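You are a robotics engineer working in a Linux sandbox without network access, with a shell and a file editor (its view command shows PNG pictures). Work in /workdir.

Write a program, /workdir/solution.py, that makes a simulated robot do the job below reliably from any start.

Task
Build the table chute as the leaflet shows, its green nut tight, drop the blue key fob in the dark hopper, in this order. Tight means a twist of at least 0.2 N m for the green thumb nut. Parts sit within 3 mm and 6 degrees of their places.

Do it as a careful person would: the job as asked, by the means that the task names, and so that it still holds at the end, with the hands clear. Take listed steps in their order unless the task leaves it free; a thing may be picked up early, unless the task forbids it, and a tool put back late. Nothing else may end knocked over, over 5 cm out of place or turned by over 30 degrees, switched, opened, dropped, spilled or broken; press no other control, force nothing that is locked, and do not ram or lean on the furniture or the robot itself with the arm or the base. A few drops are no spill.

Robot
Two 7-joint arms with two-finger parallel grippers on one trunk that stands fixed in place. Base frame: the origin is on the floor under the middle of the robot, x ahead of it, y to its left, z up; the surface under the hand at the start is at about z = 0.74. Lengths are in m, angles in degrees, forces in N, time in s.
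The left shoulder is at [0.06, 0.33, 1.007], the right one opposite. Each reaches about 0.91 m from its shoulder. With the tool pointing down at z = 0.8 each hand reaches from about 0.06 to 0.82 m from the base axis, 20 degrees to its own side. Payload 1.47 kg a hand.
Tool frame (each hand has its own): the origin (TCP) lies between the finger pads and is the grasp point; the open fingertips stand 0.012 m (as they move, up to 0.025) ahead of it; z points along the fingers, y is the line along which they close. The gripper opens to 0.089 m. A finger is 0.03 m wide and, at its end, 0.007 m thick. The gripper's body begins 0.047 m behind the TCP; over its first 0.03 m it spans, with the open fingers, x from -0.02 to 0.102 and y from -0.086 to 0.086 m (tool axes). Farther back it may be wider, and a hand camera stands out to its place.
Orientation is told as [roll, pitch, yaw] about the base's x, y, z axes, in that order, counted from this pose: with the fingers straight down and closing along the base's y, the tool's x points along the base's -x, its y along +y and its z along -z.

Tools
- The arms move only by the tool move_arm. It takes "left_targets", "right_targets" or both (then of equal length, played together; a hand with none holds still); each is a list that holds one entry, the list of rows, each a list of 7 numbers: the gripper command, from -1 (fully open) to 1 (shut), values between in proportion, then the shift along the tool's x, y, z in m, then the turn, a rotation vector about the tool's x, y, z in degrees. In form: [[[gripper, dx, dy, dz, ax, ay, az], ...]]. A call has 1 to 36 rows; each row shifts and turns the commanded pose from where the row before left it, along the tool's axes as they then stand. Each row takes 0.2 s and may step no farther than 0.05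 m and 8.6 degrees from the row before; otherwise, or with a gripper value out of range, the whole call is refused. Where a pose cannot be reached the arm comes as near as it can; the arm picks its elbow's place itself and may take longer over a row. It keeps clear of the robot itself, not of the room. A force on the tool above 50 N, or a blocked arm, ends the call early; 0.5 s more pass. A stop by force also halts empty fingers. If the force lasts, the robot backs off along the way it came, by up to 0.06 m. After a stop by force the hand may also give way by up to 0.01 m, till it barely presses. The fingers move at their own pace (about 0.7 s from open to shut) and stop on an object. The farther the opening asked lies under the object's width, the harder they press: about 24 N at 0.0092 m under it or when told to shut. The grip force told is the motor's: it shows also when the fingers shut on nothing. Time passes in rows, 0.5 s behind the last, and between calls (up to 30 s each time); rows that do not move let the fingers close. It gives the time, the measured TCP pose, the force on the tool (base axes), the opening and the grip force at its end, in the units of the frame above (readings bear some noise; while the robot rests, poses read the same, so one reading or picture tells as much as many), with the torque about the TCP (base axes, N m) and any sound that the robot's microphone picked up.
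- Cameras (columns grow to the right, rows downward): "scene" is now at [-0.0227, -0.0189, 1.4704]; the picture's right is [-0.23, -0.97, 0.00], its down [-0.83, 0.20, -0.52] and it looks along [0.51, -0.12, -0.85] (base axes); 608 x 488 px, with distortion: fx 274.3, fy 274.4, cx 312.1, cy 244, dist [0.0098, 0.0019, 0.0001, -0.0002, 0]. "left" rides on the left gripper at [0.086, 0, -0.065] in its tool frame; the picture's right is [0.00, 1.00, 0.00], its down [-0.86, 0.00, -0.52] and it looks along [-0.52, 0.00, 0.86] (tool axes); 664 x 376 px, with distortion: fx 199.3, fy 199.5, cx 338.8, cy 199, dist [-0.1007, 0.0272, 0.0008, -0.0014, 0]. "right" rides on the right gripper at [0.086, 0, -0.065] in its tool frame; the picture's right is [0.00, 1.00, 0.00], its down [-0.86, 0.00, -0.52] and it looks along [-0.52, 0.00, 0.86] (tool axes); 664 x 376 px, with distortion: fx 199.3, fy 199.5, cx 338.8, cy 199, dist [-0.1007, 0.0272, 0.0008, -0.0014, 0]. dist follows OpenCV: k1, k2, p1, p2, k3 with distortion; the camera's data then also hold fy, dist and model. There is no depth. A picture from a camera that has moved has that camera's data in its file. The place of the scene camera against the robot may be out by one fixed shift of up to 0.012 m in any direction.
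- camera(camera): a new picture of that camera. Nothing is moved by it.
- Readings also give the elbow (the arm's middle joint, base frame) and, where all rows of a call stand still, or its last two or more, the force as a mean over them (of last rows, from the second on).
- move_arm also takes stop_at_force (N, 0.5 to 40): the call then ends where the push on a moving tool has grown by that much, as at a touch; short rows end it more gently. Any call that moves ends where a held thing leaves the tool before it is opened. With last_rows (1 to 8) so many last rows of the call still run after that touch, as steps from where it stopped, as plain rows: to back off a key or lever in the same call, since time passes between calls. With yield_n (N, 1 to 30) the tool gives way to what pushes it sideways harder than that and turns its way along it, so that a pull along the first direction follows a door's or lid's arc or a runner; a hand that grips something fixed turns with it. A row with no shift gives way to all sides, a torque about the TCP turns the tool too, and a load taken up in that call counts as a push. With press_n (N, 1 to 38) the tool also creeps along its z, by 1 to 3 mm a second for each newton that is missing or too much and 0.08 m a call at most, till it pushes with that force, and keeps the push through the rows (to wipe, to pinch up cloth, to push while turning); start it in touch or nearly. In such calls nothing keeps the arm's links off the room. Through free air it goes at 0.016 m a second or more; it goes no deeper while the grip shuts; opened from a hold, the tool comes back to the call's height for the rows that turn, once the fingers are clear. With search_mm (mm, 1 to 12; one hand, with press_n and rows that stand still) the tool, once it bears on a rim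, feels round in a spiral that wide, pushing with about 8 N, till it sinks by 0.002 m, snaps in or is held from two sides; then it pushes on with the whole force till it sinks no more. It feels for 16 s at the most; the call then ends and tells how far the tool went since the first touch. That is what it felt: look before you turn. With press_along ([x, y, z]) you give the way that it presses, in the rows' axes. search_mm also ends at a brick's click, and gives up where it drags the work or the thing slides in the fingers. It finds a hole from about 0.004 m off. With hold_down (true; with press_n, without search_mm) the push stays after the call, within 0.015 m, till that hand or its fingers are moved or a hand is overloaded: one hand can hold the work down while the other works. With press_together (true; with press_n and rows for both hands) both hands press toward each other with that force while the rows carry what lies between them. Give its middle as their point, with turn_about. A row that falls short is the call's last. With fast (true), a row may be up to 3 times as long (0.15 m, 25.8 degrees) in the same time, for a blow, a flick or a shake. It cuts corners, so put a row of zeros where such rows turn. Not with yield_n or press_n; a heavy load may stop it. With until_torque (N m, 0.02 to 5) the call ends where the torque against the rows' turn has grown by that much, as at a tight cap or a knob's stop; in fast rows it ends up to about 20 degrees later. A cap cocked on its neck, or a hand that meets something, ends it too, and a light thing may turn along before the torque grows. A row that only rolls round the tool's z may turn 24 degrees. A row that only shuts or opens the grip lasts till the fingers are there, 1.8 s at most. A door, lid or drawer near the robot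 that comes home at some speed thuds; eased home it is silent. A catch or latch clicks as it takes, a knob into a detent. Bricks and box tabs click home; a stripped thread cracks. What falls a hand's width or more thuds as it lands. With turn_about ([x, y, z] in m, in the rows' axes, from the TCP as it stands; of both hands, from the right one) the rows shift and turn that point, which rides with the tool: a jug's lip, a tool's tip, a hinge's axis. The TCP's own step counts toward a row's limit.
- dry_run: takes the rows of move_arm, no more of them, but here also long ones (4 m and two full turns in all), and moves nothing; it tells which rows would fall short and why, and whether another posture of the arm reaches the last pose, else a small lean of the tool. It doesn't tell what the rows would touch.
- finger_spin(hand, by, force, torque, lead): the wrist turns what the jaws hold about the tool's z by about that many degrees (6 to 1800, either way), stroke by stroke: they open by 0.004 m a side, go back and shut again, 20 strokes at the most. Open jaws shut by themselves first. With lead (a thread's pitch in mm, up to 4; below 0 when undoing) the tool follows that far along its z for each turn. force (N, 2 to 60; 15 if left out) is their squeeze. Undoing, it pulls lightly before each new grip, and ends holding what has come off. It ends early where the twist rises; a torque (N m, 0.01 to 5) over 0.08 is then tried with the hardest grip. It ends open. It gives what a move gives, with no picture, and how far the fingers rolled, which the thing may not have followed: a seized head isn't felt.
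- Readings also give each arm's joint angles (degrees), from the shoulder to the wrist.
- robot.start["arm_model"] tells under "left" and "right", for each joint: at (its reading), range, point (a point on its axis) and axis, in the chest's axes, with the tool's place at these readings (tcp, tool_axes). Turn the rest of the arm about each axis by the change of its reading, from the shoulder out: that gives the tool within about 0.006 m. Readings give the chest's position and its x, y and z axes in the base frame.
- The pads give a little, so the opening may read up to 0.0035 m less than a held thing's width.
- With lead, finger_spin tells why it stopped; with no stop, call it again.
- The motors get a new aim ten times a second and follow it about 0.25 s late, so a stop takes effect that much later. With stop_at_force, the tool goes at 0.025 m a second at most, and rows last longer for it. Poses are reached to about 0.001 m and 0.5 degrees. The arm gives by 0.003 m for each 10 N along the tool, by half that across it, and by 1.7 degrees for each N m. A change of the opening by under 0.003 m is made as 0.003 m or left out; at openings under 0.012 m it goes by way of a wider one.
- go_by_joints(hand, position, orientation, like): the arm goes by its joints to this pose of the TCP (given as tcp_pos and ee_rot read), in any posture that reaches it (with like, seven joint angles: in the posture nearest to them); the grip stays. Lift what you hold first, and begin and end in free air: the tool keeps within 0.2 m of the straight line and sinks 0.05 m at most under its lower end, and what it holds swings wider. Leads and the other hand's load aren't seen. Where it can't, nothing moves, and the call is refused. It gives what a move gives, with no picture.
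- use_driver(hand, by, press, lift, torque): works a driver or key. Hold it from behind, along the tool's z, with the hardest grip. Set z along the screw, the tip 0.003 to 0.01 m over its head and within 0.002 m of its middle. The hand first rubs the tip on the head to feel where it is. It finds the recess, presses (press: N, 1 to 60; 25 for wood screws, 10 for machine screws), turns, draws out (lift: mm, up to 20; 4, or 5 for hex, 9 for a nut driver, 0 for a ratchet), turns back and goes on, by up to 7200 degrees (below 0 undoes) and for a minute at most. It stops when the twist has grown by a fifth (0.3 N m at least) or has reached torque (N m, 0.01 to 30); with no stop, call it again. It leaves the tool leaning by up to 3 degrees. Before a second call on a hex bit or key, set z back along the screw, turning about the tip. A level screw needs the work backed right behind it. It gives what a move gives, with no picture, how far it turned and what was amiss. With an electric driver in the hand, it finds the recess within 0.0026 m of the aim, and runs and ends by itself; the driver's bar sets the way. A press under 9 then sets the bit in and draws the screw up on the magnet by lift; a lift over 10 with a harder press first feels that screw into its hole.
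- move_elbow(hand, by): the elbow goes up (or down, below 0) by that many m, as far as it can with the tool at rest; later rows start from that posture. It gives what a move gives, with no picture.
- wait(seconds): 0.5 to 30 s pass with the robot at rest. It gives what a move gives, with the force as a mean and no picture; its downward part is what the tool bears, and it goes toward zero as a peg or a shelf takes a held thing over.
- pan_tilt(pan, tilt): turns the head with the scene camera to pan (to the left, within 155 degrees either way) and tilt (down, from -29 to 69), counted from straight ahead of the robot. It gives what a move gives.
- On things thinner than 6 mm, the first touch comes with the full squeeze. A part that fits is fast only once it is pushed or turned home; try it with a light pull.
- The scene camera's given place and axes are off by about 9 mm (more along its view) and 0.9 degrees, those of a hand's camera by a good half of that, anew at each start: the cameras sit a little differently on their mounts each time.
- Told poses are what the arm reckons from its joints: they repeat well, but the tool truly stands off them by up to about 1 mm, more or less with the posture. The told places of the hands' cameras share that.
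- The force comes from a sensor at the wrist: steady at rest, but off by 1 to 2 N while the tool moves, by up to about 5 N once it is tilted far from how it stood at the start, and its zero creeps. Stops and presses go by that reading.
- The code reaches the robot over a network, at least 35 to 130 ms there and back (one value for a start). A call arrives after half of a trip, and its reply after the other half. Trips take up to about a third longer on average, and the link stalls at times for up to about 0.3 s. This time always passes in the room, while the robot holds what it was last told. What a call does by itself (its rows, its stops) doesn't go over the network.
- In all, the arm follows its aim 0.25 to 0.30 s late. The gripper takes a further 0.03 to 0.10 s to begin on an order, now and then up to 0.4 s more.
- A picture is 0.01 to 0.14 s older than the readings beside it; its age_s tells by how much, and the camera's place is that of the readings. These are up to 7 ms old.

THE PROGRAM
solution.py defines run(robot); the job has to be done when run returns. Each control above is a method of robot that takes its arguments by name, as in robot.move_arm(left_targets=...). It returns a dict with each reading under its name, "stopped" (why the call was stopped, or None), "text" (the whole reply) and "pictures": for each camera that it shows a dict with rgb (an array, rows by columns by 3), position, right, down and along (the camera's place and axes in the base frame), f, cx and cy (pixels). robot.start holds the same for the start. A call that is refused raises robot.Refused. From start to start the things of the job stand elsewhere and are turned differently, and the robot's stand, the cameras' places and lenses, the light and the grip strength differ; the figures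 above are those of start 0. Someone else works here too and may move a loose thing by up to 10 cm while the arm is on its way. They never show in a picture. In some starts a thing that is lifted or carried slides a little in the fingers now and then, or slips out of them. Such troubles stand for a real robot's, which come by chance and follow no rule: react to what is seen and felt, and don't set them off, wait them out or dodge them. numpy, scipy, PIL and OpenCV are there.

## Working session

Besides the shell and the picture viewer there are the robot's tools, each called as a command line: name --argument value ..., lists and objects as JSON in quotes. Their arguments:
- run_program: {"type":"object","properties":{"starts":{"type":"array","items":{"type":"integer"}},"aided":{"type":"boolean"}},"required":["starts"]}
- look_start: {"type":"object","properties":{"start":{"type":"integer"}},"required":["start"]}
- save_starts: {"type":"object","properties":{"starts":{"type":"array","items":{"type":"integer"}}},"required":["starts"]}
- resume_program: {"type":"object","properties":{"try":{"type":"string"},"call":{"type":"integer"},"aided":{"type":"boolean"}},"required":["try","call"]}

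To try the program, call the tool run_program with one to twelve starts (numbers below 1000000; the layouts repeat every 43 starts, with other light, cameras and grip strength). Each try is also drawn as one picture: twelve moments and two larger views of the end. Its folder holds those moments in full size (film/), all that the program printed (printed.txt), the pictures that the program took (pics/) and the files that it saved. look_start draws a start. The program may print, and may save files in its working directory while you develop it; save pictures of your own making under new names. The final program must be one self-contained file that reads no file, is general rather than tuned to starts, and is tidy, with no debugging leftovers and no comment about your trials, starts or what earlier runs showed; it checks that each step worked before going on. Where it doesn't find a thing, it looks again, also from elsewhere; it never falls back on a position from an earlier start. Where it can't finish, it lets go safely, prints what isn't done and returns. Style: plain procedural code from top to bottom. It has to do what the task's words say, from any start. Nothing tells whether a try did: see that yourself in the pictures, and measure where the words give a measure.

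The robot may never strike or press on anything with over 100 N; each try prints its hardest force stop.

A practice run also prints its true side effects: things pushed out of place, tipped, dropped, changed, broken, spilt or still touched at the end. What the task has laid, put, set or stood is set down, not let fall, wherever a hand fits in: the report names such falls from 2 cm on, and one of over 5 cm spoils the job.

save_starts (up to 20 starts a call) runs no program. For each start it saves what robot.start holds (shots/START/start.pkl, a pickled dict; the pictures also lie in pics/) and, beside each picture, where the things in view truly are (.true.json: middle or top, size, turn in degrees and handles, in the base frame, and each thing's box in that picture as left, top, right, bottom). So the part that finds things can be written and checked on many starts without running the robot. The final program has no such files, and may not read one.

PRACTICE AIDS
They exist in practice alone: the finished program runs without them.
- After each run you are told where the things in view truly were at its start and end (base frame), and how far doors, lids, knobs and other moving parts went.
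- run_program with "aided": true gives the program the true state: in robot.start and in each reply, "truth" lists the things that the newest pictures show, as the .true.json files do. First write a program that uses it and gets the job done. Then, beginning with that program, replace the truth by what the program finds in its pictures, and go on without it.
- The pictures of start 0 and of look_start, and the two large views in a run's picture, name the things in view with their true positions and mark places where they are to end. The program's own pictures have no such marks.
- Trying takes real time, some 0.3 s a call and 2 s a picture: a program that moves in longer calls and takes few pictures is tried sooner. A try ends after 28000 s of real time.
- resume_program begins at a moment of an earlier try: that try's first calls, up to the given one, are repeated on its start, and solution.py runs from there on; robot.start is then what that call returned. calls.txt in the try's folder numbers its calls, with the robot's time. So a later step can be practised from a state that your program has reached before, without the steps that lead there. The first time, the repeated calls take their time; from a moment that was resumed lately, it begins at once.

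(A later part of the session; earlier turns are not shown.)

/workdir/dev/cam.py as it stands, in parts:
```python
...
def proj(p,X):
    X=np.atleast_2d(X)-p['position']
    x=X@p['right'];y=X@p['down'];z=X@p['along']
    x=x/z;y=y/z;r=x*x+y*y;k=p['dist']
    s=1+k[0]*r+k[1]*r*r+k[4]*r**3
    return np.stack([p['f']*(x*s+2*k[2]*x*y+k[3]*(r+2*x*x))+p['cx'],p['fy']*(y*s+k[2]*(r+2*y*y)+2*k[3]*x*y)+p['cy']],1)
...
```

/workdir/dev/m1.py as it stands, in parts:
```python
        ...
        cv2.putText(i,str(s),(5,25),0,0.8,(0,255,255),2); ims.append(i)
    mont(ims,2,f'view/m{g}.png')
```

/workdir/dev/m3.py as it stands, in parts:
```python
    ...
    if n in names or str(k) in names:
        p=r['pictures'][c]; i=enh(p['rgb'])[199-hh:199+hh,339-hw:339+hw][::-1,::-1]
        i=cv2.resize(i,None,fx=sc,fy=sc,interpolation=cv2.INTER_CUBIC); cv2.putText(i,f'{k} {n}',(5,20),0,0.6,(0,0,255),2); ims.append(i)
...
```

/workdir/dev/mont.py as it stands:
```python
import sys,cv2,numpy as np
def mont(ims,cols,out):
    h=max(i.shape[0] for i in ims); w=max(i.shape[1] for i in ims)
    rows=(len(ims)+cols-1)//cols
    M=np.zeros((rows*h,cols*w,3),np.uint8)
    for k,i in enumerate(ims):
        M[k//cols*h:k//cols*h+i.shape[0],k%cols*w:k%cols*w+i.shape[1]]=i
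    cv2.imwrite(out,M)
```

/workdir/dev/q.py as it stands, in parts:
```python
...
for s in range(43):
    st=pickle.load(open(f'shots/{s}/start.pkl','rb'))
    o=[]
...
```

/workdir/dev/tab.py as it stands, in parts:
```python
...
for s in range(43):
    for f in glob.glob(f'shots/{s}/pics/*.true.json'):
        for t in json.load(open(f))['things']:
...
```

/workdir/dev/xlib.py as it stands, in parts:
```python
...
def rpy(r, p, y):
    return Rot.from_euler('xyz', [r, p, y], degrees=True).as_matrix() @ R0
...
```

View /workdir/view/b.png

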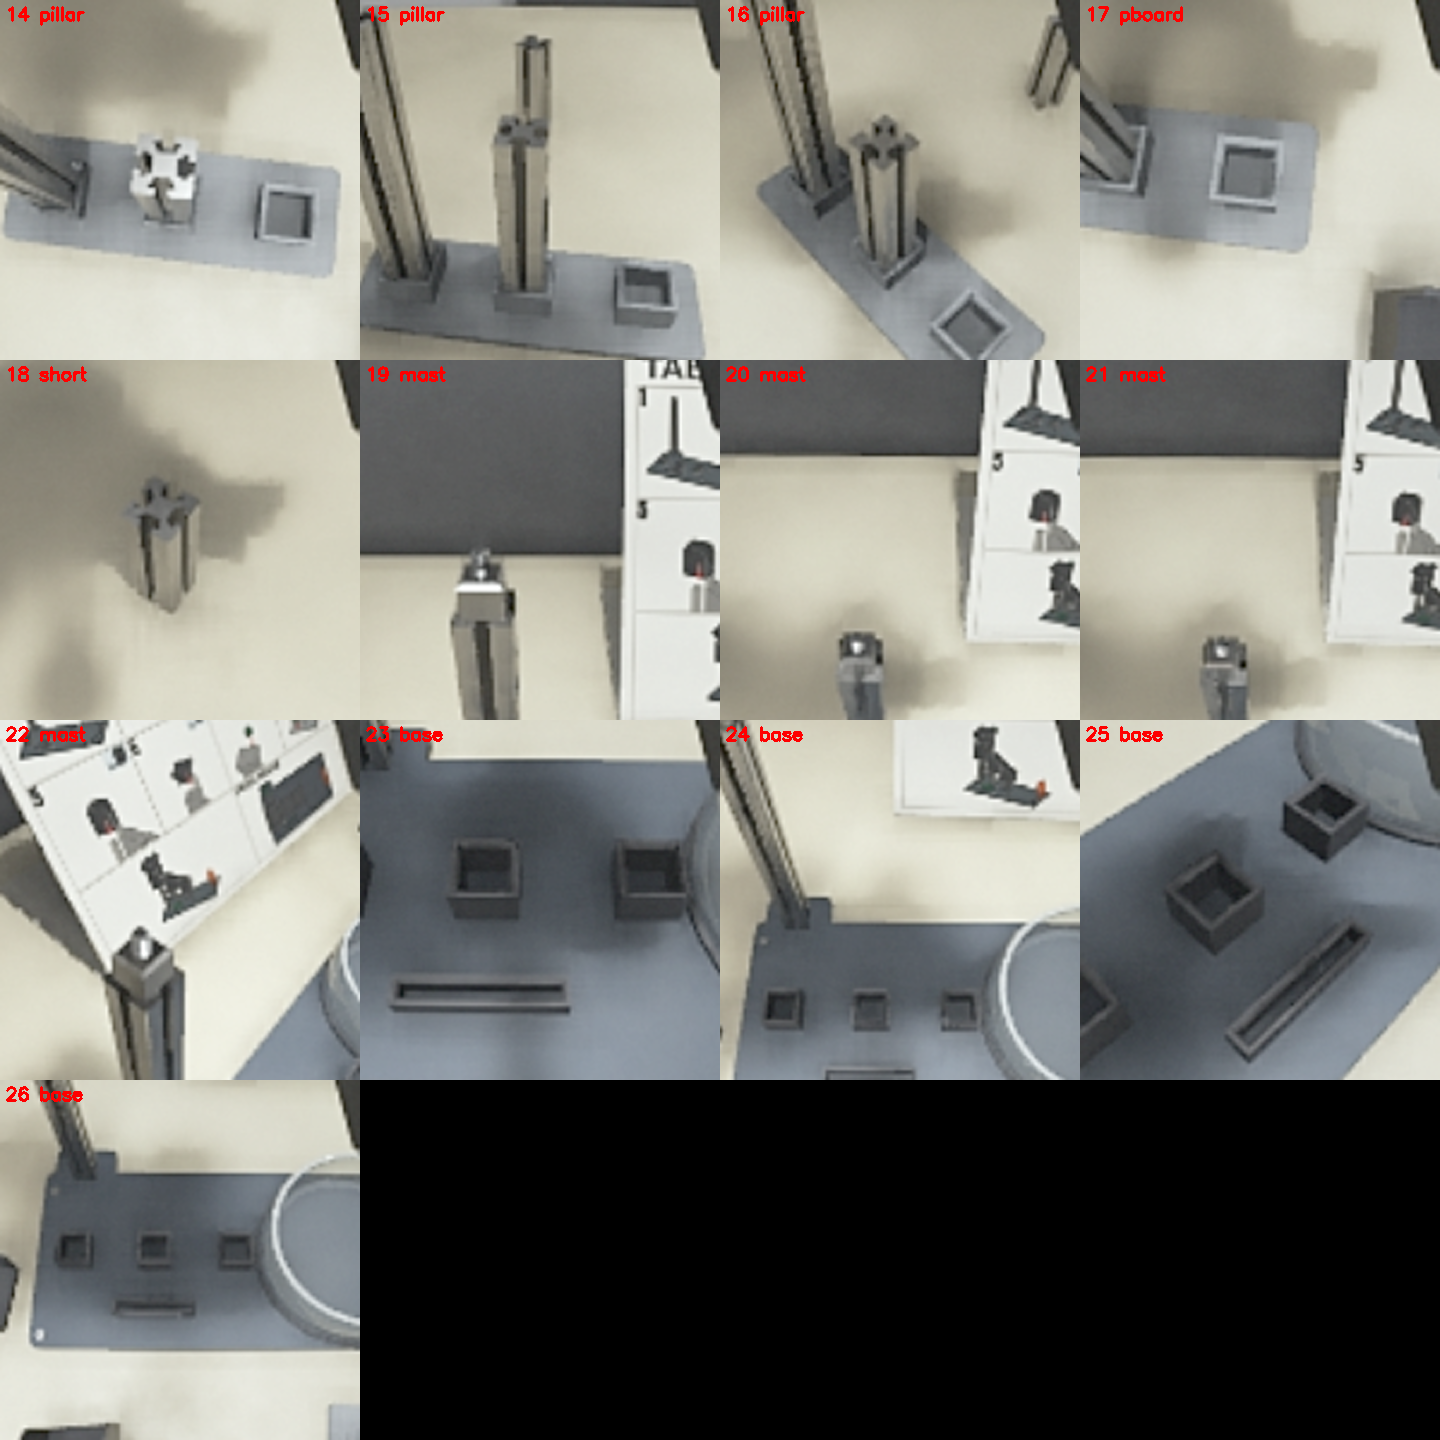

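View /workdir/view/a.png

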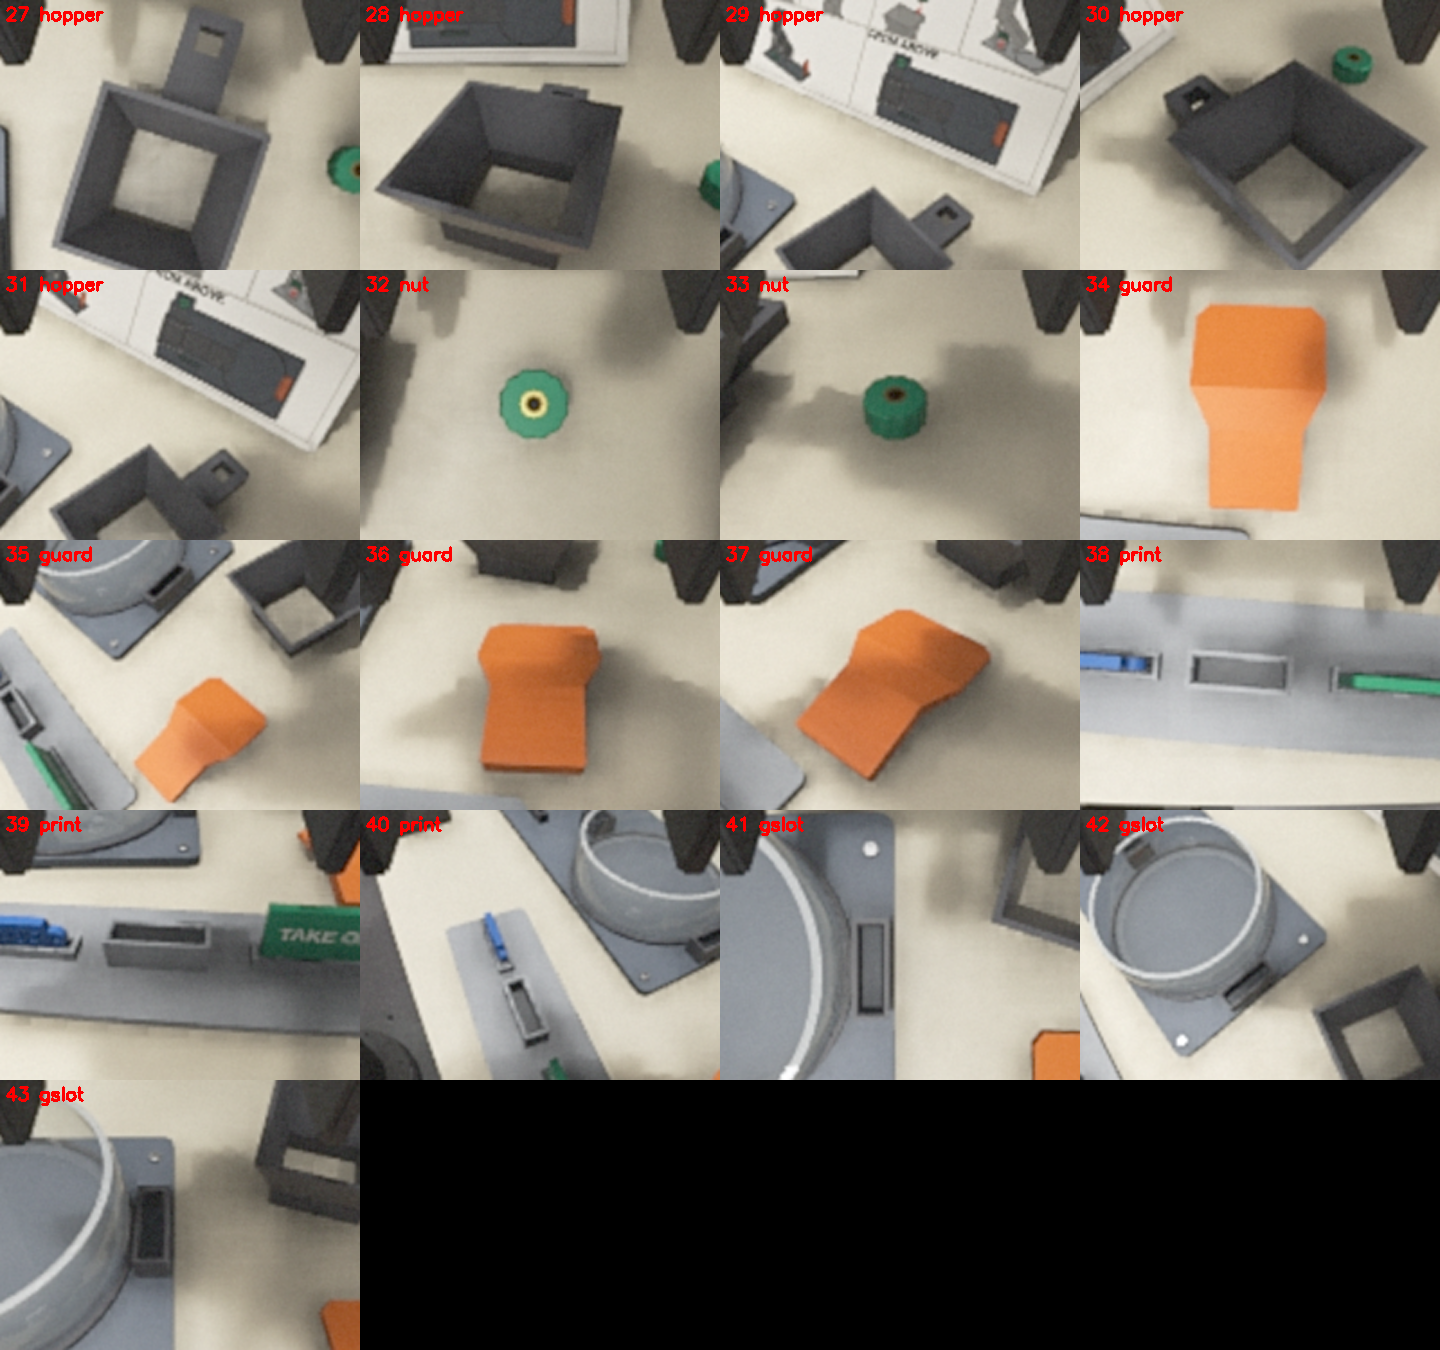

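```bash
cd /workdir; cat > dev/m4.py <<'E'
import sys;sys.path.insert(0,'dev')
from mont import *; from cam import *
import json,glob
def truth(s):
    D={}
    for f in glob.glob(f'shots/{s}/pics/*.true.json'):
        for t in json.load(open(f))['things']: D[t['name']+('T' if 'top' in t else '')]=t
    return D
if __name__=='__main__':
  for g,rng in enumerate([range(13,28),range(28,43)]):
    ims=[]
    for s in rng:
        p=pickle.load(open(f'shots/{s}/start.pkl','rb'))['pictures']['scene']; T=truth(s)
        c=(np.array(T['medium pillar']['centre'])+T['blue key fob']['centre'])/2
        xs=c[0]+0.34-np.arange(260)*0.0025; ys=c[1]+0.55-np.arange(490)*0.0025
        X=np.stack([np.repeat(xs,490),np.tile(ys,260),np.full(260*490,0.75)],1)
        uv=proj(p,X).astype(np.float32).reshape(260,490,2)
        i=cv2.remap(enh(p['rgb'],0.8),uv[...,0],uv[...,1],cv2.INTER_CUBIC); cv2.putText(i,str(s),(5,20),0,0.7,(0,0,255),2); ims.append(i)
    mont(ims,3,f'view/m{g}.png')
E
python3 dev/m4.py
```

```text
(no output)
```

View /workdir/view/m0.png

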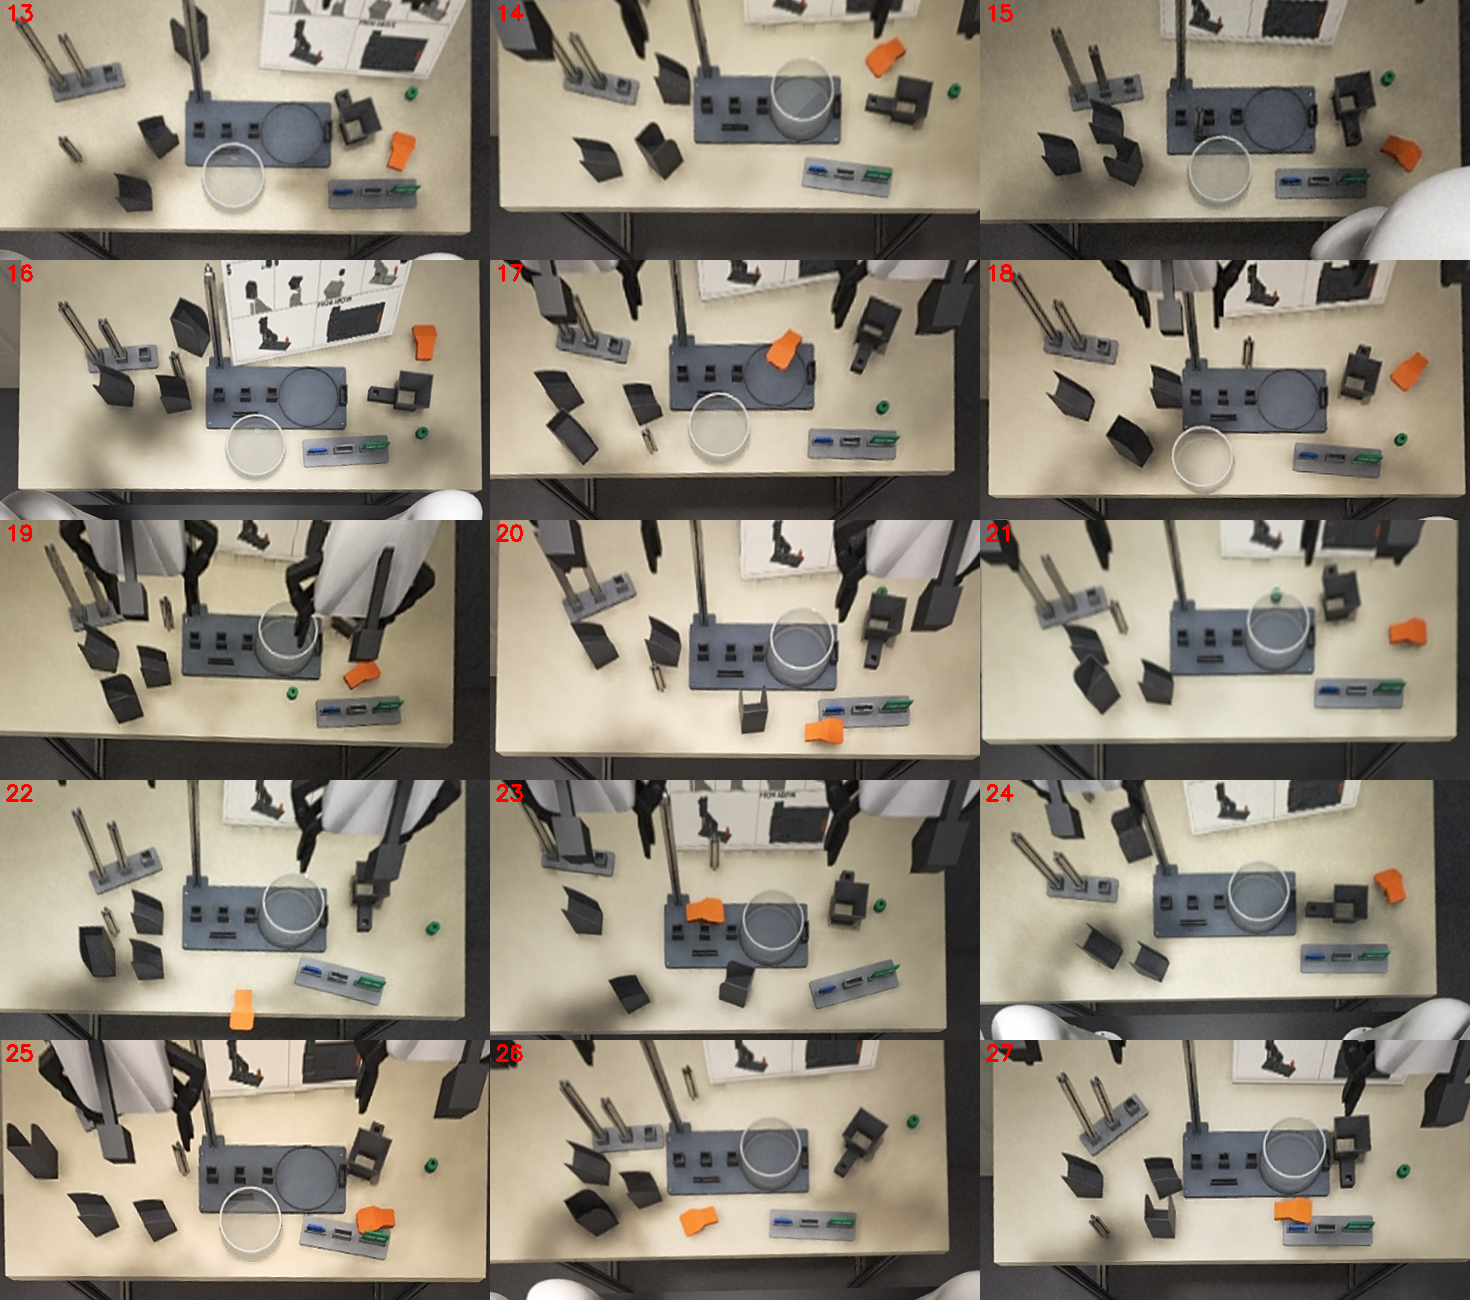

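View /workdir/view/m1.png

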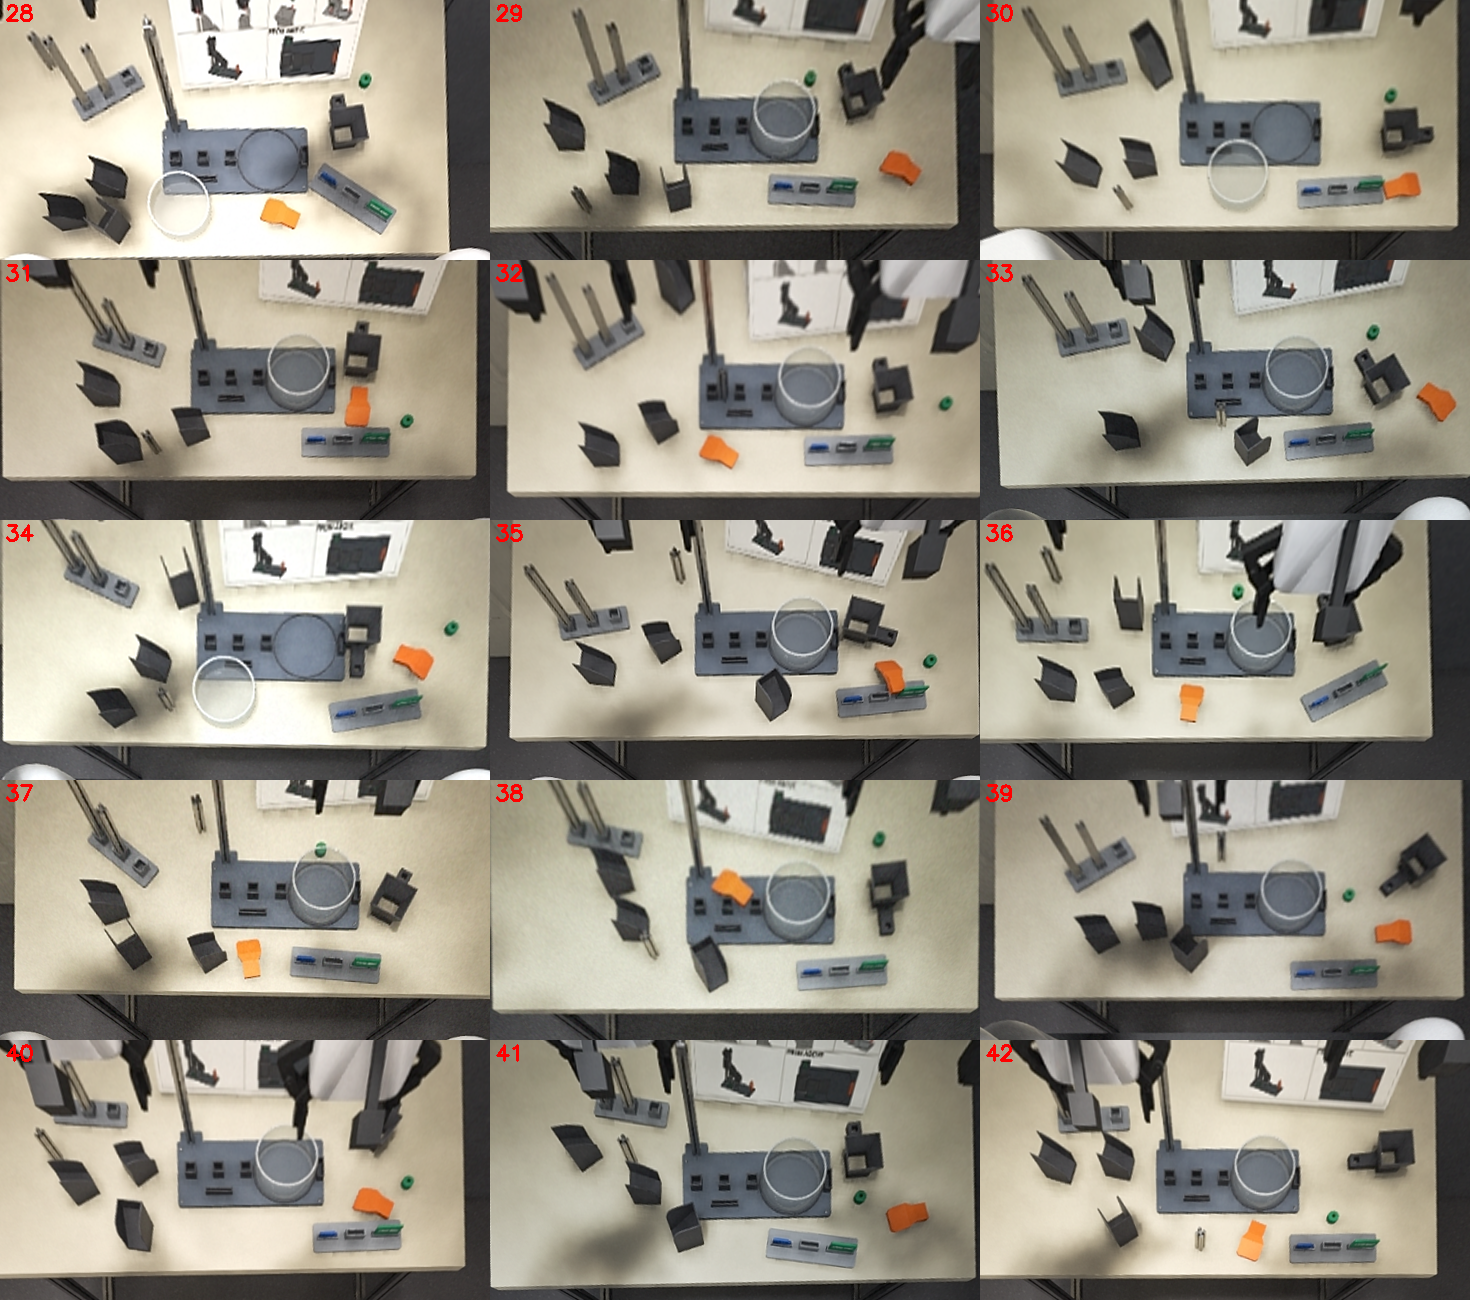

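```bash
cd /workdir; cat > dev/kin0.py <<'E'
import sys;sys.path.insert(0,'dev')
import numpy as np,pickle,re
from xlib import *
np.set_printoptions(precision=4,suppress=True,linewidth=170)
def fk(m,q):
    R=np.eye(3);t=np.zeros(3);P=[];A=[]
    for i in range(7):
        a=np.array(m['axis'][i]);a/=np.linalg.norm(a);p=np.array(m['point'][i])
        P.append(R@p+t);A.append(R@a)
        Ri=Rot.from_rotvec(a*np.radians(q[i]-m['at'][i])).as_matrix()
        t=R@(p-Ri@p)+t;R=R@Ri
    return R@np.array(m['tcp'])+t+[0,0,1.007],R@np.array(m['tool_axes']).T,np.array(P),np.array(A)
if __name__=='__main__':
  for s in (2,0,17):
    st=pickle.load(open(f'shots/{s}/start.pkl','rb'))
    for h in ('left','right'):
        p,R,P,A=fk(st['arm_model'][h],np.zeros(7)); print(s,h,p,R.round(3).tolist())
        if s==2: print(np.hstack([P,A]))
  st=pickle.load(open(f'shots/2/start.pkl','rb'));E=[]
  for l in open('runs/005_start2/printed.txt'):
    a=re.findall(r'\[(.*?)\]',l)
    if len(a)<5: continue
    v=[np.array([float(x) for x in re.split(r'[ ,]+',b.strip())]) for b in a]
    p,R,_,_=fk(st['arm_model'][l.split()[1]],v[4])
    E.append(np.r_[(p-v[0])*1000-v[1],np.degrees(Rot.from_matrix(R@rpy(*v[2]).T).as_rotvec())])
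  print(np.mean(E,0),np.std(E,0),np.abs(E).max(0))
E
python3 dev/kin0.py
```

```text
2 left [-0.0412  0.3299  1.8894] [[-1.0, 0.0, 0.0], [-0.0, -1.0, -0.0], [0.0, -0.0, 1.0]]
[[ 0.06    0.33    0.      0.      0.     -1.    ]
 [ 0.06    0.33    0.     -0.      1.      0.    ]
 [ 0.06    0.33    0.293  -0.      0.     -1.    ]
 [ 0.1125  0.33    0.293  -0.      1.     -0.    ]
 [ 0.0349  0.33    0.6356  0.      0.0001 -1.    ]
 [ 0.0349  0.33    0.6356 -0.0001  1.      0.0001]
 [-0.0411  0.33    0.7326 -0.      0.     -1.    ]]
2 right [-0.0409 -0.33    1.8894] [[-1.0, -0.0, -0.0], [0.0, -1.0, -0.0], [-0.0, -0.0, 1.0]]
[[ 0.06   -0.33    0.      0.      0.      1.    ]
 [ 0.06   -0.33    0.     -0.      1.      0.    ]
 [ 0.06   -0.33    0.293  -0.      0.0001  1.    ]
 [ 0.1125 -0.33    0.293   0.      1.     -0.    ]
 [ 0.035  -0.33    0.6356 -0.0001 -0.      1.    ]
 [ 0.035  -0.33    0.6356  0.      1.      0.    ]
 [-0.0409 -0.33    0.7326 -0.0001 -0.0001  1.    ]]
0 left [-0.0412  0.3299  1.8893] [[-1.0, -0.0, -0.0], [0.0, -1.0, 0.0], [-0.0, 0.0, 1.0]]
0 right [-0.0409 -0.3301  1.8892] [[-1.0, -0.0, 0.0], [0.0, -1.0, 0.0], [0.0, 0.0, 1.0]]
17 left [-0.041   0.3301  1.8893] [[-1.0, 0.0, -0.0], [-0.0, -1.0, 0.0], [-0.0, 0.0, 1.0]]
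17 right [-0.0411 -0.3301  1.8894] [[-1.0, -0.0, 0.0], [0.0, -1.0, 0.0], [0.0, 0.0, 1.0]]
[ 0.0294 -0.0052  0.0277 -0.0047 -0.0062  0.0052] [0.2604 0.3303 0.2796 0.0484 0.048  0.0608] [1.0355 1.0668 0.7775 0.1164 0.1361 0.136 ]
```

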